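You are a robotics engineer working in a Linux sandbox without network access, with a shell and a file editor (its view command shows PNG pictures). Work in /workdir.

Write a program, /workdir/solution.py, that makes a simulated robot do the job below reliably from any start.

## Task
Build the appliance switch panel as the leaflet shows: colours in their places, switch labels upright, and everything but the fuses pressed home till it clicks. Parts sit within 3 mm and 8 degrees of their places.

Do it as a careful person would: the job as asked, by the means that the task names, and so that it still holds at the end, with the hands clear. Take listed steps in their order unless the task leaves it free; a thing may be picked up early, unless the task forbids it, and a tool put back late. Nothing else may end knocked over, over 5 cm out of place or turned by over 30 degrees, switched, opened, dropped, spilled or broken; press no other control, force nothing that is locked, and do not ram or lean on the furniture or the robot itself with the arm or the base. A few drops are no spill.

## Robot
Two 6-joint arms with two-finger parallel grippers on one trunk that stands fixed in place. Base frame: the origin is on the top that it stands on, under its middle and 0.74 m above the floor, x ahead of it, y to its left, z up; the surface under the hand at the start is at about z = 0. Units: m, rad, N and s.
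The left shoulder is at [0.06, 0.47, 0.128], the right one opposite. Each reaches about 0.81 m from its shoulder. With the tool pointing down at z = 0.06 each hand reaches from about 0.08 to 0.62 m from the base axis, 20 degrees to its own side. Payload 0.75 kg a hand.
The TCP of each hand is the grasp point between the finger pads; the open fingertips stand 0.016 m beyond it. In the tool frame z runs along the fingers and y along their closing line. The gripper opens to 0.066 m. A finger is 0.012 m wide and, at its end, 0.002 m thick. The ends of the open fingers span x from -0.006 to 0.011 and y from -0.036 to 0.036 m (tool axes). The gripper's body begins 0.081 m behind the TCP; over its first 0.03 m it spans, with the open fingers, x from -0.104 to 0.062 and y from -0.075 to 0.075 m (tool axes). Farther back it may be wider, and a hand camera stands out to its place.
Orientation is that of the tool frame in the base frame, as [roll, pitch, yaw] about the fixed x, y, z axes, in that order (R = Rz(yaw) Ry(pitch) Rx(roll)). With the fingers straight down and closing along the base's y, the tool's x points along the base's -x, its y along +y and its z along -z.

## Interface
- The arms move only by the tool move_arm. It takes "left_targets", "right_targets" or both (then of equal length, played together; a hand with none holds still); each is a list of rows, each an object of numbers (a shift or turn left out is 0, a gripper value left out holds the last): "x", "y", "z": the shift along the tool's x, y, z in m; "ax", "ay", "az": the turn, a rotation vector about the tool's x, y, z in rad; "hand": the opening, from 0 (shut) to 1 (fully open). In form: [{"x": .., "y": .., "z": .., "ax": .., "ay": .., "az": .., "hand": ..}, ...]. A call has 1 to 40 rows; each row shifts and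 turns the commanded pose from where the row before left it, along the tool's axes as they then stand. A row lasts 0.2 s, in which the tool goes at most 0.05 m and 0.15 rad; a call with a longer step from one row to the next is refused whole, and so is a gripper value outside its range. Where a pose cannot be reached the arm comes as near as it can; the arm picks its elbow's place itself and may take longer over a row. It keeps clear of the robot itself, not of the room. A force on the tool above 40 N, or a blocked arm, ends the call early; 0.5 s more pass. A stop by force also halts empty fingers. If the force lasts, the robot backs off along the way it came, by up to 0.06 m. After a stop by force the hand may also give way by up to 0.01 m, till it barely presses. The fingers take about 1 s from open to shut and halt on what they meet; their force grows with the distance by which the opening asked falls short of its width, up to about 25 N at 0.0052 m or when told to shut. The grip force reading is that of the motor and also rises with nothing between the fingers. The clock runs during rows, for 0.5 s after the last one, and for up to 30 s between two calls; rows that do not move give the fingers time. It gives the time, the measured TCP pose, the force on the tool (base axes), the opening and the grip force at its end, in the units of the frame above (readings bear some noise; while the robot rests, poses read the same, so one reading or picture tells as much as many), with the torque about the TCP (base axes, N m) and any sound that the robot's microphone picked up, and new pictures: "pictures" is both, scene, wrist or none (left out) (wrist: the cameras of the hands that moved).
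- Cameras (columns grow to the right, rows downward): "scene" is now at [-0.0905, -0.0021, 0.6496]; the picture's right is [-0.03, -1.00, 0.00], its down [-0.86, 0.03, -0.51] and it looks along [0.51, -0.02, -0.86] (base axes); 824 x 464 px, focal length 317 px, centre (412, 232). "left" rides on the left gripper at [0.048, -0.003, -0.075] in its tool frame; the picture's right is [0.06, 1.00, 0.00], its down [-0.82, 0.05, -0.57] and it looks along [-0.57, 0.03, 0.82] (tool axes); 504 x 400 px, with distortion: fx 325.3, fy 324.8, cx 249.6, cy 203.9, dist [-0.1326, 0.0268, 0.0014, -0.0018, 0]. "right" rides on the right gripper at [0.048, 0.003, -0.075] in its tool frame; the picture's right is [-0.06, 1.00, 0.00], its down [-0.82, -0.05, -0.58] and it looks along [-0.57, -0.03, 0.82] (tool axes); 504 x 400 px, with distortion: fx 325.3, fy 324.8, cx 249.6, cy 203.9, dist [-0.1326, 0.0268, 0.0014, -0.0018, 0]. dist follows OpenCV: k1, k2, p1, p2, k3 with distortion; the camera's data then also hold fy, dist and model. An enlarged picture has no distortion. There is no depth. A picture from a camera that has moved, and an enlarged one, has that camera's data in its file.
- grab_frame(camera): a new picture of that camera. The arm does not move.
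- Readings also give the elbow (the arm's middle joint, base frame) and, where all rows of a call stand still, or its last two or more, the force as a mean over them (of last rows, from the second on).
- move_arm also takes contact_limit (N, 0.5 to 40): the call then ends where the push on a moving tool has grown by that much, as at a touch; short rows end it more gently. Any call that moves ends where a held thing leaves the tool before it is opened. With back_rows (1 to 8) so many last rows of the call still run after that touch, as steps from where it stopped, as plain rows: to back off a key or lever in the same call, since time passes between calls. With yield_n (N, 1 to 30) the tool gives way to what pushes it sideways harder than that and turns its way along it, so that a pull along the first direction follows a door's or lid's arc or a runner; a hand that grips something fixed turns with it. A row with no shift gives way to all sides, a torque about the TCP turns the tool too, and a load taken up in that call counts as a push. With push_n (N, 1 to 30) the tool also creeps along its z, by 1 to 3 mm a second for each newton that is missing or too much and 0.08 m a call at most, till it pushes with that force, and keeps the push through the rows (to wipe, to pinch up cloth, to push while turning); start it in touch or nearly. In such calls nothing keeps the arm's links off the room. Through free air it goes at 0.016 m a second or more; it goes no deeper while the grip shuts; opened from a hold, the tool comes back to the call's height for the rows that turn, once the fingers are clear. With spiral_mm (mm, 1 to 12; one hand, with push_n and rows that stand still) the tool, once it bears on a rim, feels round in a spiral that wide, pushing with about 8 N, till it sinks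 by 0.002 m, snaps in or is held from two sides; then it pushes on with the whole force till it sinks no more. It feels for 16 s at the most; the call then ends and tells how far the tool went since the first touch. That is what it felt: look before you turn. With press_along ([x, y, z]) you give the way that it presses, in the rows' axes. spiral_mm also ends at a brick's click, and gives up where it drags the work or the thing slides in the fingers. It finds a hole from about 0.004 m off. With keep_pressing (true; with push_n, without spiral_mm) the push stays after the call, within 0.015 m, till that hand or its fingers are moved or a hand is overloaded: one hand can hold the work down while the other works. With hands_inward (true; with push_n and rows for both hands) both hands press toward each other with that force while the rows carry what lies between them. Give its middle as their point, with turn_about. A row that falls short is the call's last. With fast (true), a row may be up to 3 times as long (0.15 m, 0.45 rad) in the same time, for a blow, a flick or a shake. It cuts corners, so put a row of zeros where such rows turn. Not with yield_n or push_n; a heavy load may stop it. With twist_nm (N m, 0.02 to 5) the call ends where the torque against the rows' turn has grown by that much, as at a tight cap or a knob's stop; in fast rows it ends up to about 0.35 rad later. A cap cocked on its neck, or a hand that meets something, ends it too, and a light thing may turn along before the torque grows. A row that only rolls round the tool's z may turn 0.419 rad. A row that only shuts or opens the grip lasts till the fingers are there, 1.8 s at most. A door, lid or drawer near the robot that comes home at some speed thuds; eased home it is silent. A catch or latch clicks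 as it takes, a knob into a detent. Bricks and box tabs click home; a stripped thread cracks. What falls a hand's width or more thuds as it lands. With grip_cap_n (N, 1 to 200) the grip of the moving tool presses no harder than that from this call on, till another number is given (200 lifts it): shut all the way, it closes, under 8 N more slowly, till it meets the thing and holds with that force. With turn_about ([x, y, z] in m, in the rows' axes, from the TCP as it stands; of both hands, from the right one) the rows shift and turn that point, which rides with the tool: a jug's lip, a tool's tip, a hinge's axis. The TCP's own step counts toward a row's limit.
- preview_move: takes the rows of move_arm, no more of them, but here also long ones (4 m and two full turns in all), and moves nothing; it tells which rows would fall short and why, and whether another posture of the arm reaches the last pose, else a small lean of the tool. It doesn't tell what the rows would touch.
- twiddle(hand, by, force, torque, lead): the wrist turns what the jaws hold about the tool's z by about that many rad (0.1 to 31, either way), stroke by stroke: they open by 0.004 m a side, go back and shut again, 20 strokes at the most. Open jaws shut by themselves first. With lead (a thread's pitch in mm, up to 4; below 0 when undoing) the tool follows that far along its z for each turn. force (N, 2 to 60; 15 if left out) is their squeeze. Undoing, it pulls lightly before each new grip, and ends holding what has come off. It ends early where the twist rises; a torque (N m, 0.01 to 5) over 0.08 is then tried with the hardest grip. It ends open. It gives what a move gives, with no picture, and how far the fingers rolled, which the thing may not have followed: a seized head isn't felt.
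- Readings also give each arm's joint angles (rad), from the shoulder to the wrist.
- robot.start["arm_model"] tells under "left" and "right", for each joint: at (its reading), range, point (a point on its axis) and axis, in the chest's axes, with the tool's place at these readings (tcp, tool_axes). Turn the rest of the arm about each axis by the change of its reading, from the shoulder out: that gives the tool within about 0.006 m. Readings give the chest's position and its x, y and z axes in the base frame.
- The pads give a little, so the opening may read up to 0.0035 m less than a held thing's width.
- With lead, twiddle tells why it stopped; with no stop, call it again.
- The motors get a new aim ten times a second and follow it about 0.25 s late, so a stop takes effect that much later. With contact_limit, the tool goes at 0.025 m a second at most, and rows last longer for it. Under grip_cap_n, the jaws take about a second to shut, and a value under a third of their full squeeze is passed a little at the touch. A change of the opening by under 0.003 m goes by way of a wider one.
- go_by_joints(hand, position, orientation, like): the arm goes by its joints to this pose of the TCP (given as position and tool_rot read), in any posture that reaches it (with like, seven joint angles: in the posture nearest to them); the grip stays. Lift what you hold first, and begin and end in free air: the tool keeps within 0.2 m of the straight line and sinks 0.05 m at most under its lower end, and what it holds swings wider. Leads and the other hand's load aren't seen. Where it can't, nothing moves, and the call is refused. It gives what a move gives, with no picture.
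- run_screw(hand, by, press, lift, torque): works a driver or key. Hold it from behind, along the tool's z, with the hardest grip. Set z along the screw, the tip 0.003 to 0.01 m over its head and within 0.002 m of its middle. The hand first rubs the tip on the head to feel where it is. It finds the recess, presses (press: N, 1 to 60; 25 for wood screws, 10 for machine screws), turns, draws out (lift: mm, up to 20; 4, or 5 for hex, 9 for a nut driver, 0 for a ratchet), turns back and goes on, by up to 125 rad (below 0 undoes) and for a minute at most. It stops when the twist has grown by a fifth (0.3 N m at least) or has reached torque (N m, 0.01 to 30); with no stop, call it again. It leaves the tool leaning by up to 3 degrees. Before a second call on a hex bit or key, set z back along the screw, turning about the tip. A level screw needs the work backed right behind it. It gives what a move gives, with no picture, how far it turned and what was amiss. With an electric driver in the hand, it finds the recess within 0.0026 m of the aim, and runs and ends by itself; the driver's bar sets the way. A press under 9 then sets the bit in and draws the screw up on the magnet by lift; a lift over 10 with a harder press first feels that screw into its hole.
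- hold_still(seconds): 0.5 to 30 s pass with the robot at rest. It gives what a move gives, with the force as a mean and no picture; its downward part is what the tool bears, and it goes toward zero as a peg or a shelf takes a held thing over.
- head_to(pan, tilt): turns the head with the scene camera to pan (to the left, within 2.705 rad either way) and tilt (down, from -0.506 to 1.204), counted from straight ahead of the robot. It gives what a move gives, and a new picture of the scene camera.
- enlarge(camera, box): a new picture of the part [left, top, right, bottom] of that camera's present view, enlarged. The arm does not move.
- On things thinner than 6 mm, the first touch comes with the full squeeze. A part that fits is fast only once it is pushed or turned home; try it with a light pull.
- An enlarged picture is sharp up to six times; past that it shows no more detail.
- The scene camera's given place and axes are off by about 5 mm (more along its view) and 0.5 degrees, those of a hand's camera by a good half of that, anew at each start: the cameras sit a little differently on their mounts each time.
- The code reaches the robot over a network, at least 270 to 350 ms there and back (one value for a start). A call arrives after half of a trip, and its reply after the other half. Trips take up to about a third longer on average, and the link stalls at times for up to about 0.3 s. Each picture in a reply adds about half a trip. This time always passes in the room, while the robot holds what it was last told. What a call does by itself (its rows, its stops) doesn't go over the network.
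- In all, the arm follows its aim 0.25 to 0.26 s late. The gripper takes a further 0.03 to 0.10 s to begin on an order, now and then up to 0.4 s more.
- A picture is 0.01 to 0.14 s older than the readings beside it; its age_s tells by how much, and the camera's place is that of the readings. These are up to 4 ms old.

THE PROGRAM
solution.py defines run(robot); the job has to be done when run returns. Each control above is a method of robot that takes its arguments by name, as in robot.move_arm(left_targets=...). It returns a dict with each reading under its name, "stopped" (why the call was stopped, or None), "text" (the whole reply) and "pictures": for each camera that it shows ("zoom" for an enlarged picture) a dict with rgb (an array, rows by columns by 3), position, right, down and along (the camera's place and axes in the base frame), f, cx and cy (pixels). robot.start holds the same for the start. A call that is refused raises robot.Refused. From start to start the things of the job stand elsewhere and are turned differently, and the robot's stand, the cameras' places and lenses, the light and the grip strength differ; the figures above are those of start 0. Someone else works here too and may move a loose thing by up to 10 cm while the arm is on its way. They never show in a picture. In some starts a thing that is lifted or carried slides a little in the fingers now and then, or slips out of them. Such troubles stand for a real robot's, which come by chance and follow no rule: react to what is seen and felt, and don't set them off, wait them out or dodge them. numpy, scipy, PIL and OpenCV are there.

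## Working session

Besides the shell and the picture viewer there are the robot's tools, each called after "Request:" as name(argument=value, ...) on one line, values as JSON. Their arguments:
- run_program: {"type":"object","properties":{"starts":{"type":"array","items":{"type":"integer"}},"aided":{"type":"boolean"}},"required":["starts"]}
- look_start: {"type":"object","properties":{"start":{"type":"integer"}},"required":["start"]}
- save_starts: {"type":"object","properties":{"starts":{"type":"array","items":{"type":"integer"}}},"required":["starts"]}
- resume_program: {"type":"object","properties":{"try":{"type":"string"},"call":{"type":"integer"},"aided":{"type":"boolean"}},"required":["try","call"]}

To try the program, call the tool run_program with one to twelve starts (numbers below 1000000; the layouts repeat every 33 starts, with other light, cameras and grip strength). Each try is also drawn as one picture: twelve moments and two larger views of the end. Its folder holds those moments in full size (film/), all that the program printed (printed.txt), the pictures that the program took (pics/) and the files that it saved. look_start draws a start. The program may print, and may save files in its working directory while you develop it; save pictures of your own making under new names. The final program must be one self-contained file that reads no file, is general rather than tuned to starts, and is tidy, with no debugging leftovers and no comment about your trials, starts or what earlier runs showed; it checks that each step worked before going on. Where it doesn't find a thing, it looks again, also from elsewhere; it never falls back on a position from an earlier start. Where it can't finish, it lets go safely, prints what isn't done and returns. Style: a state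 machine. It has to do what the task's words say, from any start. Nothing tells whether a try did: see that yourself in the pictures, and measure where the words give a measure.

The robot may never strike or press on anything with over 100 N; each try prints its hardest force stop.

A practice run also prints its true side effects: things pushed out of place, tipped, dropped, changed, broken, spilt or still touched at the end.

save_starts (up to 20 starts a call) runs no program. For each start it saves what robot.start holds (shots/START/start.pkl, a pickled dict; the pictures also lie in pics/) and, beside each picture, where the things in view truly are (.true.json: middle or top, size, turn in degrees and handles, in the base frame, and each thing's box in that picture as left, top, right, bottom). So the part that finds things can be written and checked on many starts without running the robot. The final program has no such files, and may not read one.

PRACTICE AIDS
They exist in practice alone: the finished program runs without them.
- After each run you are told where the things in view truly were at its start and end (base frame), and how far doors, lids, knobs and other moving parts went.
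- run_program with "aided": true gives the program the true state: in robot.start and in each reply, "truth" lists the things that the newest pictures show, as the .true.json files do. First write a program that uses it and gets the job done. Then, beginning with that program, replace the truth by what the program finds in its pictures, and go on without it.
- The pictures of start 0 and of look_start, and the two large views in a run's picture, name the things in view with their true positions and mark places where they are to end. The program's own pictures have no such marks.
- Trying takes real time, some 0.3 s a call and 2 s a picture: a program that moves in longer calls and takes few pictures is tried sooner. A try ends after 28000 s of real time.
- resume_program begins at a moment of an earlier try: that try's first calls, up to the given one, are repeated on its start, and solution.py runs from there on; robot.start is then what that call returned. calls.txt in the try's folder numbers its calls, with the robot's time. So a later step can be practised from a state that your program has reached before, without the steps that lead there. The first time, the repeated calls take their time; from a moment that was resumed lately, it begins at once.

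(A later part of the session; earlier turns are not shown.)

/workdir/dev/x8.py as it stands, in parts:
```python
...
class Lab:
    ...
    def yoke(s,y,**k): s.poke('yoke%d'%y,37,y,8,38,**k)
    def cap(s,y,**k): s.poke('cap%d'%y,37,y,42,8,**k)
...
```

```bash
cd /workdir; for s in 4 6 10 11 13 15 37 39 43 44 46 48; do echo "== $s $(grep -h '## proto' runs/016_start$s/log.txt | cut -c1-60)"; done; for s in $(grep -l '## proto 0' runs/016_*/log.txt); do echo == $s; grep '##' $s | sed 's/  */ /g; s/## //; s/\[ /[/g' | cut -c1-140 | head -32; done
```

```text
== 4 [0] ## proto 0 0 /workdir/runs/016_start4
== 6 [0] ## proto 1 0 /workdir/runs/016_start6
== 10 [0] ## proto 2 0 /workdir/runs/016_start10
== 11 [0] ## proto 1 0 /workdir/runs/016_start11
== 13 [0] ## proto 0 0 /workdir/runs/016_start13
== 15 [0] ## proto 2 0 /workdir/runs/016_start15
== 37 [0] ## proto 1 1 /workdir/runs/016_start37
== 39 [0] ## proto 2 1 /workdir/runs/016_start39
== 43 [0] ## proto 0 1 /workdir/runs/016_start43
== 44 [0] ## proto 2 1 /workdir/runs/016_start44
== 46 [0] ## proto 1 1 /workdir/runs/016_start46
== 48 [0] ## proto 0 1 /workdir/runs/016_start48
== runs/016_start13/log.txt
[0] proto 0 0 /workdir/runs/016_start13
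[122] start net 0
[131] poke flange-45 3N F[-2. -4. 12.] moved [-0. 0.1 -0.2] h0.5 ['pop'] all ['pop'] net -1
[144] poke flange-45 15N F[-1. -1. 20.] moved [-0.1 0.1 -0.3] h0.5 [] all [] net -1
[159] poke flange-15 15N F[-3. -4. 16.] moved [-0.2 -0.4 -2. ] h0.8 [] all [] net -1
[170] poke yoke-45 15N F[-2. -2. 19.] moved [0.1 -0.1 -0.2] h-0.1 [] all ['snap'] net 0
[185] poke yoke55 27N F[-2. -4. 29.] moved [-0. 0.1 -0.3] h0.7 [] all [] net 0
[195] shove -45 15 (1, 0, 0) grip 20.6 [] 4N F[-4. -1. -0.] moved [0.5 0.2 0.2] ['pop'] all ['pop'] net -1
[208] poke flange-45 15N F[0. -1. 23.] moved [-0. 0.1 -0.3] h0.6 ['pop'] all ['snap', 'pop'] net -1
[221] poke flange-15 15N F[-1. -2. 20.] moved [-0. 0. -0.2] h0.7 [] all [] net -1
[234] poke yoke-45 15N F[-3. -5. 18.] moved [1. 1.5 -0.7] h-0.1 [] all ['snap'] net 0
[245] shove -15 15 (0, 1, 0) grip 20.2 [] 3N F[1. -3. 1.] moved [-0.2 0.2 0. ] ['pop'] all ['pop'] net -1
[260] poke flange-15 15N F[-2. -3. 20.] moved [-0.1 -0.1 -0. ] h0.7 [] all ['snap'] net 0
[273] shove 15 2 (1, 0, 0) grip 44.9 [] 6N F[-5. -1. -1.] moved [0.3 -0. 0.1] ['pop'] all ['pop'] net -1
[286] poke flange-15 15N F[-1. -2. 22.] moved [-0. 0. -0.2] h0.6 [] all [] net -1
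[299] poke flange-45 15N F[2. 5. 9.] moved [-0.3 -1.2 -0.6] h0.5 [] all [] net -1
[310] poke yoke-15 15N F[-1. 0. 24.] moved [0. 0. -0.3] h0.2 [] all ['snap'] net 0
[320] shove -15 15 (0, 0, 1) grip 20.1 [] 4N F[-1. -1. 0.] moved [0.3 0.4 1.4] ['pop'] all ['pop'] net -1
[333] poke flange-15 15N F[-2. -2. 22.] moved [-0. 0. -0.2] h0.6 [] all [] net -1
[346] poke flange-45 15N F[-2. -1. 18.] moved [-0. 0.1 -2. ] h0.5 [] all [] net -1
[357] lift -15 14 grip 20.0 [] by 3.5 pics 351 355 [] all [] net -1
[370] poke flange-15 15N F[0. -2. 23.] moved [-0.3 -0. -0.6] h0.6 [] all [] net -1
[381] poke yoke-15 15N F[-0. -2. 20.] moved [-0. -0.1 -0.2] h0.0 [] all ['snap'] net 0
[391] shove 15 2 (0, 0, 1) grip 44.9 [] 2N F[-1. -3. -0.] moved [0. -0.3 1.5] ['pop'] all ['pop'] net -1
[404] poke flange-45 15N F[-0. -1. 17.] moved [0.3 0.2 -0.6] h0.5 [] all [] net -1
[417] poke flange-15 15N F[0. -2. 22.] moved [0.1 0.1 -0.3] h0.7 [] all [] net -1
[426] poke yoke-45 9N F[1. 2. 5.] moved [-0.2 -1.3 -2.3] h0.3 ['snap'] all ['snap'] net 0
[439] shove -45 15 (0, -1, 0) grip 20.4 [] 9N F[-2. 7. 0.] moved [0.2 -0.3 -0.2] ['pop'] all ['pop'] net -1
[452] poke flange-45 15N F[-3. -2. 24.] moved [0.1 0.4 -0.2] h0.4 ['pop'] all ['snap', 'pop'] net -1
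[465] poke flange-15 15N F[-1. -2. 21.] moved [-0. 0. -0.2] h0.7 [] all [] net -1
[475] lift -45 14 grip 20.1 [] by 4.7 pics 470 472 [] all [] net -1
[490] poke flange-45 15N F[-2. -2. 20.] moved [0.1 0.1 -0.5] h0.6 [] all [] net -1
== runs/016_start4/log.txt
[0] proto 0 0 /workdir/runs/016_start4
[122] start net 0
[134] poke flange-45 9N F[-1. 0. 15.] moved [0. -0.1 -0.1] h0.9 ['pop'] all ['pop'] net -1
[147] poke flange-45 15N F[-1. -5. 20.] moved [0.1 0. -0.2] h0.9 [] all [] net -1
[160] poke flange-15 15N F[0. -1. 25.] moved [0.1 0. -0.1] h0.7 [] all [] net -1
[167] poke yoke-45 3N F[-1. 2. 7.] moved [0.2 -0.1 -1. ] h0.4 ['snap'] all ['snap'] net 0
[182] poke yoke55 27N F[2. 3. 37.] moved [0.3 -0.2 -0.2] h0.6 [] all [] net 0
[189] shove -45 15 (1, 0, 0) grip 20.2 ['pop'] all ['pop'] net -1
[202] poke flange-45 15N F[0. -2. 26.] moved [0.2 0.1 -0.1] h0.8 ['pop'] all ['snap', 'pop'] net -1
[215] poke flange-15 15N F[-1. -3. 22.] moved [0.1 0. 0. ] h0.8 [] all [] net -1
[226] poke yoke-45 15N F[-3. -3. 24.] moved [0.2 0. -0.2] h0.2 [] all ['snap'] net 0
[234] shove -15 15 (0, 1, 0) grip 20.5 ['pop'] all ['pop'] net -1
[249] poke flange-15 15N F[-0. -1. 27.] moved [-0.1 0. -0.1] h1.0 [] all ['snap'] net 0
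[262] shove 15 2 (1, 0, 0) grip 45.1 [] 6N F[-7. -2. -1.] moved [0.4 0.1 0.2] ['pop'] all ['pop'] net -1
[275] poke flange-15 15N F[-2. -5. 18.] moved [0.2 -0. 0. ] h0.8 [] all [] net -1
[290] poke flange-45 15N F[-0. -1. 28.] moved [0.2 -0.1 0. ] h0.7 [] all [] net -1
[297] poke yoke-15 3N F[-0. 2. 11.] moved [0.2 -0.1 -0.1] h0.2 ['snap'] all ['snap'] net 0
[303] shove -15 15 (0, 0, 1) grip 20.0 ['pop'] all ['pop'] net -1
[312] poke flange-15 3N F[2. 0. 15.] moved [-0. -0. -0.2] h0.8 ['snap'] all ['snap'] net 0
[324] shove 15 2 (0, 0, 1) grip 44.9 [] 8N F[1. 2. -0.] moved [0.1 0. 0.1] ['pop'] all ['pop', 'snap'] net 0
[337] shove -45 15 (0, -1, 0) grip 20.4 [] 9N F[-1. 4. -0.] moved [0.1 -0.5 0.2] ['pop'] all ['pop'] net -1
[350] poke flange-45 15N F[-1. -4. 21.] moved [0.1 -0.1 -0.1] h0.9 ['pop'] all ['snap', 'pop'] net -1
[363] poke flange-15 15N F[0. -0. 23.] moved [0.2 -0.1 -0.1] h0.8 [] all [] net -1
[374] lift -45 14 grip 20.3 [] by 4.8 pics 368 371 [] all [] net -1
[389] poke flange-45 15N F[-1. -1. 22.] moved [0.2 0. -0.3] h0.7 [] all [] net -1
[400] poke yoke-45 15N F[1. 1. 24.] moved [0.1 -0.1 -0.1] h0.4 [] all ['snap'] net 0
[413] shove -15 15 (-1, 0, 0) grip 20.2 [] 6N F[2. -2. 0.] moved [-0.8 -0.2 1.2] ['pop'] all ['pop'] net -1
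[422] poke flange-15 3N F[1. -0. 15.] moved [-0.1 -0.3 -0.8] h1.0 ['snap'] all ['snap'] net 0
== runs/016_start43/log.txt
[0] proto 0 1 /workdir/runs/016_start43
[148] start net 0
[161] poke flange-45 9N F[-0. 1. 16.] moved [0.1 -0.1 -0.7] h0.6 ['pop'] all ['pop'] net -1
[174] poke flange-45 15N F[1. -0. 22.] moved [-0. 0. -0.2] h0.7 [] all [] net -1
[187] poke flange-15 15N F[-2. -3. 16.] moved [0.2 0.2 -0.6] h0.7 [] all [] net -1
[197] lift -45 14 grip 20.2 ['pop'] by 5.0 pics 192 194 ['pop', 'snap'] all ['pop', 'snap'] net -1
[211] poke flange-45 15N F[-2. -0. 23.] moved [0.3 0.1 -0.3] h0.6 ['pop'] all ['snap', 'pop'] net -1
[218] poke yoke-45 3N F[-0. 0. 16.] moved [0.3 0. -0.2] h-0.1 ['snap'] all ['snap'] net 0
[233] poke yoke55 27N F[0. -1. 34.] moved [0. -0. -0.4] h0.3 [] all [] net 0
[242] shove -45 15 (1, 0, 0) grip 20.0 [] 3N F[-3. -1. 0.] moved [0.2 -0.2 0.2] ['pop'] all ['pop'] net -1
[255] poke flange-45 15N F[-4. -2. 22.] moved [0. 0. -0.] h0.6 [] all [] net -1
[269] poke flange-15 15N F[-2. -2. 20.] moved [0.3 0. -0.3] h0.7 [] all [] net -1
[279] lift -45 14 grip 20.0 [] by 4.4 pics 274 276 [] all [] net -1
[292] poke flange-45 15N F[-1. -2. 20.] moved [0.1 0. -0.3] h0.7 [] all [] net -1
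[299] poke yoke-45 3N F[-0. -1. 9.] moved [-0. -0.1 -0.2] h0.3 ['snap'] all ['snap'] net 0
[305] shove -15 15 (0, 1, 0) grip 20.1 ['pop'] all ['pop'] net -1
[320] poke flange-15 15N F[-0. 1. 24.] moved [-0. 0. -0.3] h0.8 [] all ['snap'] net 0
[331] shove 15 2 (1, 0, 0) grip 44.9 [] 6N F[-7. -2. -2.] moved [0.4 0. 0. ] ['pop'] all ['pop'] net -1
[345] poke flange-15 15N F[-1. 0. 24.] moved [-0.1 -0.1 -0. ] h0.7 [] all [] net -1
[358] poke flange-45 15N F[-1. -1. 19.] moved [-0. 0.1 -0.3] h0.7 [] all [] net -1
[368] lift -15 14 grip 20.0 ['pop, snap'] by 5.5 pics 363 365 ['pop, snap'] all ['pop, snap'] net -1
[379] poke flange-15 3N F[-4. -4. 4.] moved [0.5 0.7 -1.1] h0.8 ['snap'] all ['snap'] net 0
[389] shove -15 15 (0, 0, 1) grip 19.8 [] 4N F[1. -0. -2.] moved [-0.1 -0. 0.1] ['pop'] all ['pop'] net -1
[402] poke flange-15 15N F[-2. -1. 26.] moved [0. 0. -0.3] h0.9 [] all ['snap'] net 0
[412] shove 15 2 (0, 0, 1) grip 44.8 [] 4N F[0. 2. -2.] moved [-0.1 -0.3 0.3] ['pop'] all ['pop', 'snap'] net 0
[418] shove -45 15 (0, -1, 0) grip 19.8 ['pop, pop'] all ['pop, pop'] net -2
[428] poke flange-45 3N F[-2. -2. 10.] moved [-0.3 -0. -0.1] h0.6 ['snap, snap'] all ['snap, snap'] net 0
[437] shove -15 15 (-1, 0, 0) grip 20.1 [] 2N F[3. 2. -0.] moved [-0.2 -0. -0.1] ['pop'] all ['pop'] net -1
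[450] poke flange-15 15N F[-0. -1. 22.] moved [0.1 0. -0.2] h0.9 [] all ['snap'] net 0
== runs/016_start48/log.txt
[0] proto 0 1 /workdir/runs/016_start48
[121] start net 0
[131] poke flange-45 6N F[-2. -1. 10.] moved [-0. -0.1 -0.2] h0.8 ['pop'] all ['pop'] net -1
[144] poke flange-45 15N F[-3. -2. 16.] moved [0.3 0.4 -0.4] h1.1 [] all [] net -1
[157] poke flange-15 15N F[1. 0. 24.] moved [0. 0. -0.3] h1.1 [] all [] net -1
[168] lift -45 14 grip 20.2 [] by 4.3 pics 162 165 [] all [] net -1
[181] poke flange-45 15N F[-1. 1. 25.] moved [0. 0.2 -0.5] h1.2 [] all [] net -1
[192] poke yoke-45 15N F[-4. -7. 21.] moved [0. -0. -0.1] h0.1 [] all ['snap'] net 0
[207] poke yoke55 27N F[-1. -3. 33.] moved [-0. -0.1 -0.4] h0.7 [] all [] net 0
[216] shove -45 15 (1, 0, 0) grip 20.2 [] 3N F[0. 2. 0.] moved [0.4 -0.1 0. ] ['pop'] all ['pop'] net -1
[229] poke flange-45 15N F[-4. -4. 21.] moved [0. 0. -0.2] h1.0 ['pop'] all ['snap', 'pop'] net -1
[242] poke flange-15 15N F[-1. -0. 24.] moved [0.1 0.1 -0.2] h1.2 [] all [] net -1
[253] lift -45 14 grip 20.3 [] by 4.9 pics 247 250 [] all [] net -1
[266] poke flange-45 15N F[-2. 0. 27.] moved [0.2 0. -0.6] h1.1 [] all [] net -1
[277] poke yoke-45 15N F[1. -0. 25.] moved [-0. 0. -0.1] h0.5 [] all ['snap'] net 0
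[285] shove -15 15 (0, 1, 0) grip 20.1 ['pop'] all ['pop'] net -1
[298] poke flange-15 15N F[-0. -3. 26.] moved [0.1 0.1 -0.3] h1.1 [] all ['snap'] net 0
[312] shove 15 2 (1, 0, 0) grip 44.9 [] 10N F[-9. -0. -0.] moved [0.5 -0.1 -0. ] ['pop'] all ['pop', 'snap'] net 0
[318] shove -15 15 (0, 0, 1) grip 20.0 ['pop'] all ['pop'] net -1
[333] poke flange-15 15N F[-1. -1. 27.] moved [-0. -0. -0.3] h1.1 [] all ['snap'] net 0
[345] shove 15 2 (0, 0, 1) grip 45.1 [] 4N F[0. 2. -1.] moved [0.3 -0.1 0.2] ['pop'] all ['pop'] net -1
[358] poke flange-45 15N F[1. -0. 26.] moved [-0. 0. -0.2] h1.0 [] all [] net -1
[373] poke flange-15 15N F[-1. -2. 25.] moved [0. 0. -0.2] h1.1 [] all [] net -1
[382] lift -45 14 grip 20.3 ['pop, snap'] by 3.5 pics 378 380 ['pop, snap'] all ['pop, snap'] net -1
[395] poke flange-45 15N F[-2. -3. 26.] moved [0.1 0.1 -0.3] h0.6 ['pop'] all ['snap', 'pop'] net -1
[403] poke yoke-45 3N F[-0. -1. 7.] moved [-0. -0.1 -0.2] h0.9 ['snap'] all ['snap'] net 0
[411] shove -45 15 (0, -1, 0) grip 20.3 ['pop'] all ['pop'] net -1
[424] poke flange-45 15N F[-1. 2. 26.] moved [0.1 0. -0.3] h1.1 ['pop'] all ['snap', 'pop'] net -1
[437] poke flange-15 15N F[-2. -1. 24.] moved [0.3 0.2 -0.2] h1.2 [] all [] net -1
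[448] poke yoke-45 15N F[-0. 1. 21.] moved [0.3 0. -0.2] h0.5 [] all ['snap'] net 0
[462] shove -15 15 (-1, 0, 0) grip 20.0 [] 10N F[9. -1. -1.] moved [-0.8 0.3 0. ] ['pop'] all ['pop'] net -1
[475] poke flange-15 15N F[-0. -2. 24.] moved [-0. 0.1 -0.2] h1.2 [] all [] net -1
```

```bash
cd /workdir; for p in 1 2; do for s in $(grep -l "## proto $p" runs/016_*/log.txt); do echo == $p $s; grep '##' $s | tail -n +2 | sed 's/  */ /g; s/## //; s/\[ /[/g; s/moved \[[^]]*\]//; s/poke //' | tr -d "'" | cut -c1-110 | head -24; done; done
```

```text
== 1 runs/016_start11/log.txt
[246] start net 0
[254] cap-45 6N F[-0. 1. 18.]  h0.2 [pop] all [pop] net -1
[261] cap-45 3N F[-0. 0. 17.]  h-0.0 [pop, snap] all [pop, snap] net -1
[270] flange-45 3N F[-0. 1. 13.]  h0.3 [snap, pop] all [snap, pop] net -1
[277] yoke-45 3N F[2. 1. 10.]  h0.0 [snap] all [snap] net 0
[293] cap-15 30N F[-2. -1. 34.]  h0.2 [] all [] net 0
[300] cap-45 3N F[0. 0. 16.]  h-0.1 [pop] all [pop] net -1
[311] cap-45 15N F[-2. -0. 24.]  h0.1 [pop] all [pop, snap] net -1
[326] flange-45 15N F[-0. -0. 26.]  h0.6 [pop] all [snap, pop] net -1
[333] yoke-45 3N F[-1. -1. 10.]  h0.1 [snap] all [snap] net 0
[349] cap-15 30N F[-1. -1. 33.]  h0.4 [] all [] net 0
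[356] shove -15 30 (1, 0, 0) grip 21.0 [pop] all [pop] net -1
[367] cap-15 15N F[-0. 0. 20.]  h0.4 [] all [] net -1
[380] flange-15 15N F[-3. -4. 19.]  h1.0 [] all [snap] net 0
[387] shove -45 30 (0, 1, 0) grip 21.0 [pop] all [pop] net -1
[399] cap-45 15N F[-2. -2. 22.]  h0.1 [pop] all [pop, snap] net -1
[412] flange-45 15N F[0. 1. 24.]  h0.7 [pop] all [snap, pop] net -1
[423] lift -45 30 grip 20.7 [pop] by 4.6 pics 418 420 [pop] all [pop, snap] net -1
[434] cap-45 15N F[-0. 2. 22.]  h0.0 [pop] all [pop, snap] net -1
[446] yoke-45 15N F[-2. -3. 22.]  h0.1 [] all [] net -1
[459] yoke15 15N F[3. 4. 8.]  h0.4 [] all [] net -1
[472] flange-15 15N F[-2. 0. 27.]  h0.5 [] all [] net -1
[485] flange-45 15N F[-0. -2. 28.]  h0.8 [pop] all [snap, pop] net -1
== 1 runs/016_start37/log.txt
[263] start net 0
[272] cap-45 9N F[-0. 1. 15.]  h0.5 [pop] all [pop] net -1
[285] cap-45 15N F[-0. 1. 19.]  h0.3 [] all [] net -1
[299] flange-45 15N F[-1. -5. 16.]  h0.7 [] all [] net -1
[312] lift -45 30 grip 21.2 [] by 5.8 pics 306 309 [pop] all [pop] net -2
[321] cap-45 9N F[2. 4. 10.]  h0.4 [snap] all [snap, pop, snap] net -1
[334] yoke-45 15N F[-1. -1. 19.]  h0.3 [] all [] net -1
[346] yoke15 15N F[-1. 0. 18.]  h0.2 [] all [] net -1
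[360] flange-15 15N F[-1. -4. 21.]  h0.9 [] all [] net -1
[370] flange-45 6N F[-0. -2. 9.]  h0.8 [snap] all [snap, pop] net -1
[377] cap-15 3N F[-1. -1. 10.]  h0.3 [pop] all [pop] net -2
[388] cap-15 15N F[-0. -1. 21.]  h0.1 [] all [] net -2
[397] flange-15 3N F[2. 1. 13.]  h0.7 [snap] all [snap, pop] net -2
[408] yoke-15 15N F[-2. -3. 17.]  h0.0 [] all [] net -2
[420] yoke15 15N F[-1. -1. 20.]  h0.2 [] all [] net -2
[435] flange-45 15N F[-2. -3. 22.]  h0.7 [pop] all [pop] net -3
[450] flange-15 15N F[-0. 0. 21.]  h0.6 [] all [] net -3
== 1 runs/016_start46/log.txt
[264] real press popped black cap for place 4 [snap, pop, pop, snap, pop, snap]
[276] cap-45 15N F[-2. -2. 19.]  h0.5 [pop] all [pop, snap] net -1
[287] flange-45 3N F[-1. -1. 8.]  h1.4 [snap] all [snap] net 0
[288] start net 0
[295] cap-45 3N F[1. -0. 12.]  h0.5 [pop] all [pop] net -1
[306] cap-45 15N F[-1. -2. 19.]  h0.4 [pop] all [pop, snap] net -1
[319] flange-45 15N F[-0. -0. 19.]  h1.2 [pop] all [snap, pop] net -1
[330] lift -45 30 grip 21.1 [] by 4.2 pics 324 327 [] all [] net -1
[341] cap-45 15N F[0. -1. 20.]  h0.4 [] all [] net -1
[348] yoke-45 3N F[-2. -4. 6.]  h0.4 [snap] all [snap] net 0
[361] cap-15 21N F[-2. -3. 22.]  h0.5 [pop] all [pop] net -1
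[372] cap-15 15N F[-2. -4. 19.]  h0.6 [] all [] net -1
[385] flange-15 15N F[-3. -4. 21.]  h1.1 [] all [snap] net 0
[396] cap-45 9N F[-0. -3. 17.]  h0.3 [pop] all [pop, pop, snap] net -1
[407] cap-45 15N F[-0. -5. 20.]  h0.3 [pop] all [pop, snap] net -1
[419] flange-45 6N F[2. 4. 3.]  h1.6 [snap] all [snap] net 0
[427] cap-15 6N F[2. 1. 15.]  h0.6 [pop] all [pop] net -1
[438] cap-15 15N F[-3. -3. 17.]  h1.1 [] all [] net -1
[451] flange-15 15N F[0. 1. 24.]  h1.3 [] all [snap] net 0
[462] shove -15 30 (1, 0, 0) grip 21.1 [] 4N F[-2. 1. 2.]  [pop, pop] all [pop, pop, snap] net -1
[469] cap-15 3N F[-1. -1. 9.]  h0.7 [snap] all [snap] net 0
[475] shove -45 30 (0, 1, 0) grip 21.0 [pop] all [pop] net -1
[486] cap-45 15N F[-3. -5. 18.]  h0.3 [pop] all [pop, snap] net -1
[501] flange-45 15N F[-0. 2. 21.]  h0.8 [pop] all [snap, pop] net -1
== 1 runs/016_start6/log.txt
[247] start net 0
[256] cap-45 9N F[-0. -0. 22.]  h0.3 [pop, pop] all [pop, pop, snap] net -1
[267] cap-45 15N F[-1. -1. 21.]  h0.4 [pop] all [pop, snap] net -1
[280] flange-45 15N F[-0. -0. 24.]  h0.9 [pop] all [snap, pop] net -1
[287] yoke-45 3N F[-0. -2. 12.]  h0.4 [snap] all [snap] net 0
[303] cap-15 30N F[0. -2. 33.]  h0.4 [] all [] net 0
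[312] cap-45 9N F[-1. 0. 16.]  h0.5 [pop] all [pop] net -1
[323] cap-45 15N F[-2. -2. 20.]  h0.3 [pop] all [pop, snap] net -1
[336] flange-45 15N F[-1. 0. 27.]  h0.8 [pop] all [snap, pop] net -1
[343] yoke-45 3N F[1. -0. 11.]  h0.3 [snap] all [snap] net 0
[359] cap-15 30N F[-2. -1. 35.]  h0.6 [] all [] net 0
[365] shove -15 30 (1, 0, 0) grip 21.3 [pop] all [pop] net -1
[376] cap-15 15N F[-0. 0. 23.]  h0.3 [] all [] net -1
[391] flange-15 15N F[1. 2. 26.]  h0.9 [] all [snap, pop] net -1
[403] yoke-15 15N F[-1. -0. 23.]  h0.5 [] all [] net -1
[416] yoke15 15N F[-0. 1. 25.]  h0.5 [] all [] net -1
[429] flange-45 15N F[-0. -0. 29.]  h0.7 [pop] all [pop] net -2
[442] flange-15 15N F[-0. 0. 24.]  h0.9 [] all [] net -2
== 2 runs/016_start10/log.txt
[320] real press popped black cap for place 4 [snap, pop, pop, snap, pop, snap]
[332] cap-45 15N F[0. 0. 23.]  h0.7 [pop] all [pop, snap] net -1
[343] cover-45 15N F[-1. -1. 23.]  h0.2 [pop] all [pop] net -2
[353] lift -45 30 grip 20.9 [] by 3.5 pics 348 351 [] all [] net -2
[364] cap-45 15N F[0. 0. 25.]  h0.4 [pop] all [snap, pop, snap] net -1
[375] cover15 15N F[2. 1. 24.]  h0.6 [] all [] net -1
[385] lift 20 5 grip 51.4 [] by 3.2 pics 380 383 [pop] all [pop] net -2
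[396] cover15 15N F[2. 0. 20.]  h0.6 [] all [] net -2
[407] cap-45 15N F[-0. 1. 16.]  h0.9 [pop] all [snap, pop, snap] net -1
[408] start net -1
[420] cap-45 12N F[-1. -1. 17.]  h0.7 [pop] all [pop, snap] net -1
[430] cap-45 12N F[-2. -4. 26.]  h0.7 [pop, snap] all [pop, snap, pop, snap] net -1
[441] cover-45 15N F[-1. -0. 20.]  h0.3 [pop] all [pop] net -2
[452] lift -45 30 grip 20.8 [] by 4.3 pics 446 449 [] all [] net -2
[463] cap-45 15N F[-1. -2. 26.]  h0.8 [pop] all [snap, pop, snap] net -1
[476] cover15 15N F[-1. 0. 17.]  h0.8 [] all [] net -1
[487] lift 20 5 grip 51.2 [] by 4.5 pics 481 484 [pop] all [pop] net -2
[498] cover15 15N F[-1. 0. 23.]  h0.9 [] all [snap] net -1
[510] cap-45 15N F[-2. -2. 23.]  h0.6 [pop] all [pop] net -2
== 2 runs/016_start15/log.txt
[278] start net 0
[287] cap-45 9N F[0. -0. 20.]  h0.8 [pop] all [pop] net -1
[298] cap-45 15N F[-1. -2. 22.]  h0.8 [] all [] net -1
[309] cover-45 15N F[1. 0. 24.]  h0.5 [] all [] net -1
[320] lift -45 30 grip 21.2 [] by 3.3 pics 314 318 [] all [] net -1
[331] cap-45 15N F[-1. -3. 24.]  h0.7 [] all [] net -1
[342] cover15 15N F[-1. 1. 21.]  h0.3 [] all [] net -1
[352] lift 20 5 grip 51.1 [] by 3.1 pics 347 350 [] all [] net -1
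[363] cover15 15N F[-3. -3. 18.]  h0.4 [] all [] net -1
[370] cap-45 3N F[-0. -0. 16.]  h0.7 [pop, snap] all [pop, snap] net -1
[377] cap-15 3N F[0. 1. 15.]  h1.0 [pop] all [pop] net -2
[388] cap-15 15N F[-1. -1. 20.]  h0.8 [] all [] net -2
[401] cover-15 15N F[-1. -2. 16.]  h0.4 [] all [] net -2
[411] lift -15 30 grip 21.0 [] by 4.4 pics 406 408 [pop, pop] all [pop, pop, snap] net -3
[418] cap-15 3N F[0. -0. 15.]  h0.8 [snap, pop] all [snap, snap, pop] net -2
[429] cover15 15N F[0. -1. 24.]  h0.6 [] all [] net -2
[439] lift 20 5 grip 51.3 [] by 4.9 pics 434 436 [pop] all [pop] net -3
[450] cover15 15N F[-2. -2. 20.]  h0.7 [] all [snap] net -2
[461] cap-15 15N F[-0. -1. 26.]  h0.7 [] all [] net -2
== 2 runs/016_start39/log.txt
[281] real press popped black cap for place 4 [snap, pop]
[289] cap-45 3N F[-1. -0. 16.]  h0.4 [pop, snap] all [pop, snap] net -1
[301] cover-45 15N F[2. 2. 22.]  h0.5 [pop] all [pop] net -2
[312] lift -45 30 grip 21.1 [] by 4.7 pics 306 309 [snap] all [snap] net -1
[323] cap-45 15N F[1. 0. 22.]  h0.6 [] all [] net -1
[334] cover15 15N F[1. 2. 23.]  h0.5 [] all [] net -1
[345] lift 20 5 grip 51.2 [] by 3.1 pics 339 343 [] all [] net -1
[356] cover15 15N F[1. -1. 22.]  h0.2 [] all [] net -1
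[367] cap-45 15N F[-1. 0. 28.]  h0.7 [pop] all [pop, snap] net -1
[368] start net -1
[376] cap-45 6N F[1. 0. 17.]  h0.5 [pop] all [pop, snap] net -1
[387] cap-45 15N F[-1. -4. 24.]  h0.7 [pop] all [pop, snap] net -1
[398] cover-45 15N F[0. 2. 23.]  h0.4 [pop] all [pop] net -2
[407] lift -45 30 grip 20.7 [snap] by 3.5 pics 403 405 [snap, pop, snap] all [snap, pop, snap] net -1
[414] cap-45 3N F[1. -0. 12.]  h0.8 [snap] all [snap] net 0
[430] cap-15 30N F[1. 0. 35.]  h0.9 [] all [] net 0
[439] cap-45 9N F[-0. -2. 19.]  h0.5 [pop] all [pop, pop, snap] net -1
[450] cap-45 15N F[0. -0. 23.]  h0.6 [pop] all [pop, snap] net -1
[461] cover-45 15N F[-0. -0. 21.]  h0.4 [pop] all [pop] net -2
[472] lift -45 30 grip 21.2 [] by 4.6 pics 466 469 [] all [pop] net -3
[483] cap-45 15N F[-1. -2. 21.]  h0.9 [pop] all [snap, snap, snap, pop] net -1
[494] cover15 15N F[1. 0. 26.]  h0.5 [] all [] net -1
[505] lift 20 5 grip 51.5 [] by 4.1 pics 499 502 [] all [] net -1
[516] cover15 15N F[0. -1. 24.]  h0.6 [] all [] net -1
== 2 runs/016_start44/log.txt
[292] start net 0
[300] cap-45 6N F[-0. 0. 17.]  h0.4 [pop] all [pop] net -1
[311] cap-45 15N F[-2. -1. 20.]  h0.2 [] all [] net -1
[322] cover-45 15N F[-1. -1. 22.]  h0.0 [] all [] net -1
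[333] lift -45 30 grip 20.7 [] by 4.3 pics 327 330 [] all [] net -1
[344] cap-45 15N F[-2. -1. 22.]  h0.6 [] all [] net -1
[355] cover15 15N F[-2. -4. 18.]  h0.6 [] all [] net -1
[365] lift 20 5 grip 51.5 [] by 3.5 pics 360 363 [] all [] net -1
[376] cover15 15N F[-0. -2. 20.]  h0.4 [] all [] net -1
[383] cap-45 3N F[-1. -2. 16.]  h0.2 [pop, snap] all [pop, snap, pop, snap] net -1
[391] cap-15 6N F[-0. -3. 15.]  h0.5 [pop] all [pop] net -2
[402] cap-15 15N F[-1. 0. 25.]  h0.2 [] all [] net -2
[413] cover-15 15N F[-0. 0. 28.]  h0.5 [] all [] net -2
[423] lift -15 30 grip 20.9 [] by 4.3 pics 418 420 [pop, pop] all [pop, pop, snap, snap] net -2
[432] cap-15 3N F[1. 0. 11.]  h0.7 [snap] all [snap] net -1
[443] cover15 15N F[1. 0. 26.]  h0.5 [] all [] net -1
[454] lift 20 5 grip 51.1 [] by 5.1 pics 448 451 [pop] all [pop] net -2
[465] cover15 15N F[-0. -2. 26.]  h0.6 [] all [snap] net -1
[476] cap-15 15N F[-3. -5. 23.]  h0.6 [] all [pop] net -2
```

```bash
cd /workdir
python3 - <<'E'
import pickle,numpy as np
np.set_printoptions(linewidth=200,suppress=True,precision=2)
log=pickle.load(open('runs/016_start6/log.pkl','rb'))
keys=set()
for d in log: keys|=set(d)
print(sorted(k[:70] for k in keys))
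for d in log:
    if 288<=d['n']<=303 and 'right_position' in d: print(d['n'],d['time'],len(d['kw'].get('right_targets',[])),np.array(d['right_position'])*1e3,d['right_contact_force'],d['right_moment'],np.array(d['right_joint angles'])[[0,1,3,4,5,6]]*1e3,[ (k[-12:],v) for k,v in d.items() if 'mean' in k and 'right' in k])
E
```

```text
['2.98 times; it has an f, cx and cy of its own', '3.50 times; it has an f, cx and cy of its own', 'call', 'chest axes', 'chest position', 'every row is in reach', 'head pan, tilt', 'heard', 'kw', "left joints allow a turn about the tool's z of", 'left_contact_force', 'left_elbow', 'left_grip_force', 'left_grip_width', 'left_joint angles', 'left_mean force', 'left_moment', 'left_position', 'left_tool_rot', 'n', 'pics', "right joints allow a turn about the tool's z of", 'right_contact_force', 'right_elbow', 'right_grip_force', 'right_grip_width', 'right_joint angles', 'right_mean force', 'right_moment', 'right_position', 'right_tool_rot', 'stopped', 'time']
288 677.2 8 [ 328.7 -113.1  123.2] [-3.4, -4.5, -1.2] [0.1, -0.06, 0.02] [ 897.  300. 1524.   66. 1265. -749.] [('t_mean force', [-3.82, -4.81, -1.15])]
289 678.7 3 [ 328.3 -112.1  118.2] [0.1, 0.2, 2.6] [-0.09, 0.16, 0.04] [ 899.  300. 1541.   65. 1239. -749.] []
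290 680.9 6 [ 327.9 -112.   112.1] [0.3, 0.5, 3.8] [-0.12, 0.1, 0.01] [ 901.  309. 1548.   65. 1229. -740.] []
291 682.2 2 [ 328.  -111.9  111.8] [0.8, 1.2, 12.0] [-0.16, 0.08, 0.04] [ 901.  309. 1548.   65. 1227. -740.] []
292 683.5 2 [ 328.  -111.9  111.8] [0.6, 0.9, 16.5] [-0.24, 0.12, 0.0] [ 902.  309. 1550.   63. 1227. -738.] []
293 684.8 2 [ 328.  -112.   111.7] [0.3, 1.4, 17.8] [-0.15, 0.02, 0.03] [ 902.  307. 1550.   61. 1225. -738.] []
294 686.0 2 [ 327.9 -112.   111.8] [-1.3, -1.5, 15.1] [0.04, -0.09, 0.01] [ 902.  307. 1550.   61. 1227. -738.] []
295 687.3 2 [ 328.  -111.9  111.7] [1.9, -0.1, 26.2] [-0.28, 0.13, -0.01] [ 902.  307. 1550.   61. 1225. -737.] []
296 688.6 2 [ 327.9 -111.9  111.6] [0.0, -1.4, 24.2] [-0.13, 0.0, -0.03] [ 902.  307. 1550.   61. 1225. -737.] []
297 689.9 2 [ 327.9 -112.   111.7] [-1.6, -2.1, 24.7] [-0.06, -0.12, 0.01] [ 902.  307. 1550.   61. 1225. -737.] []
298 691.3 2 [ 327.9 -112.   111.6] [-0.1, -0.6, 29.6] [-0.32, 0.08, -0.05] [ 902.  307. 1550.   61. 1225. -737.] []
299 692.6 2 [ 327.9 -111.9  111.6] [-0.4, -2.4, 33.7] [-0.23, -0.09, -0.04] [ 904.  307. 1550.   59. 1225. -738.] []
300 693.9 2 [ 327.9 -111.9  111.6] [0.2, -2.4, 33.3] [-0.19, -0.04, -0.03] [ 904.  307. 1550.   59. 1225. -738.] []
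301 695.1 1 [ 327.9 -111.9  111.8] [-0.3, -1.6, 10.5] [0.06, -0.07, 0.03] [ 902.  307. 1550.   59. 1225. -738.] []
302 696.5 3 [ 327.4 -112.3  116.6] [-0.5, -0.3, -2.9] [0.12, -0.08, 0.0] [ 902.  302. 1543.   63. 1237. -738.] []
303 698.1 3 [ 327.1 -112.5  122.4] [-0.5, -0.1, -3.9] [0.13, -0.09, -0.02] [ 902.  295. 1532.   63. 1257. -738.] []
```

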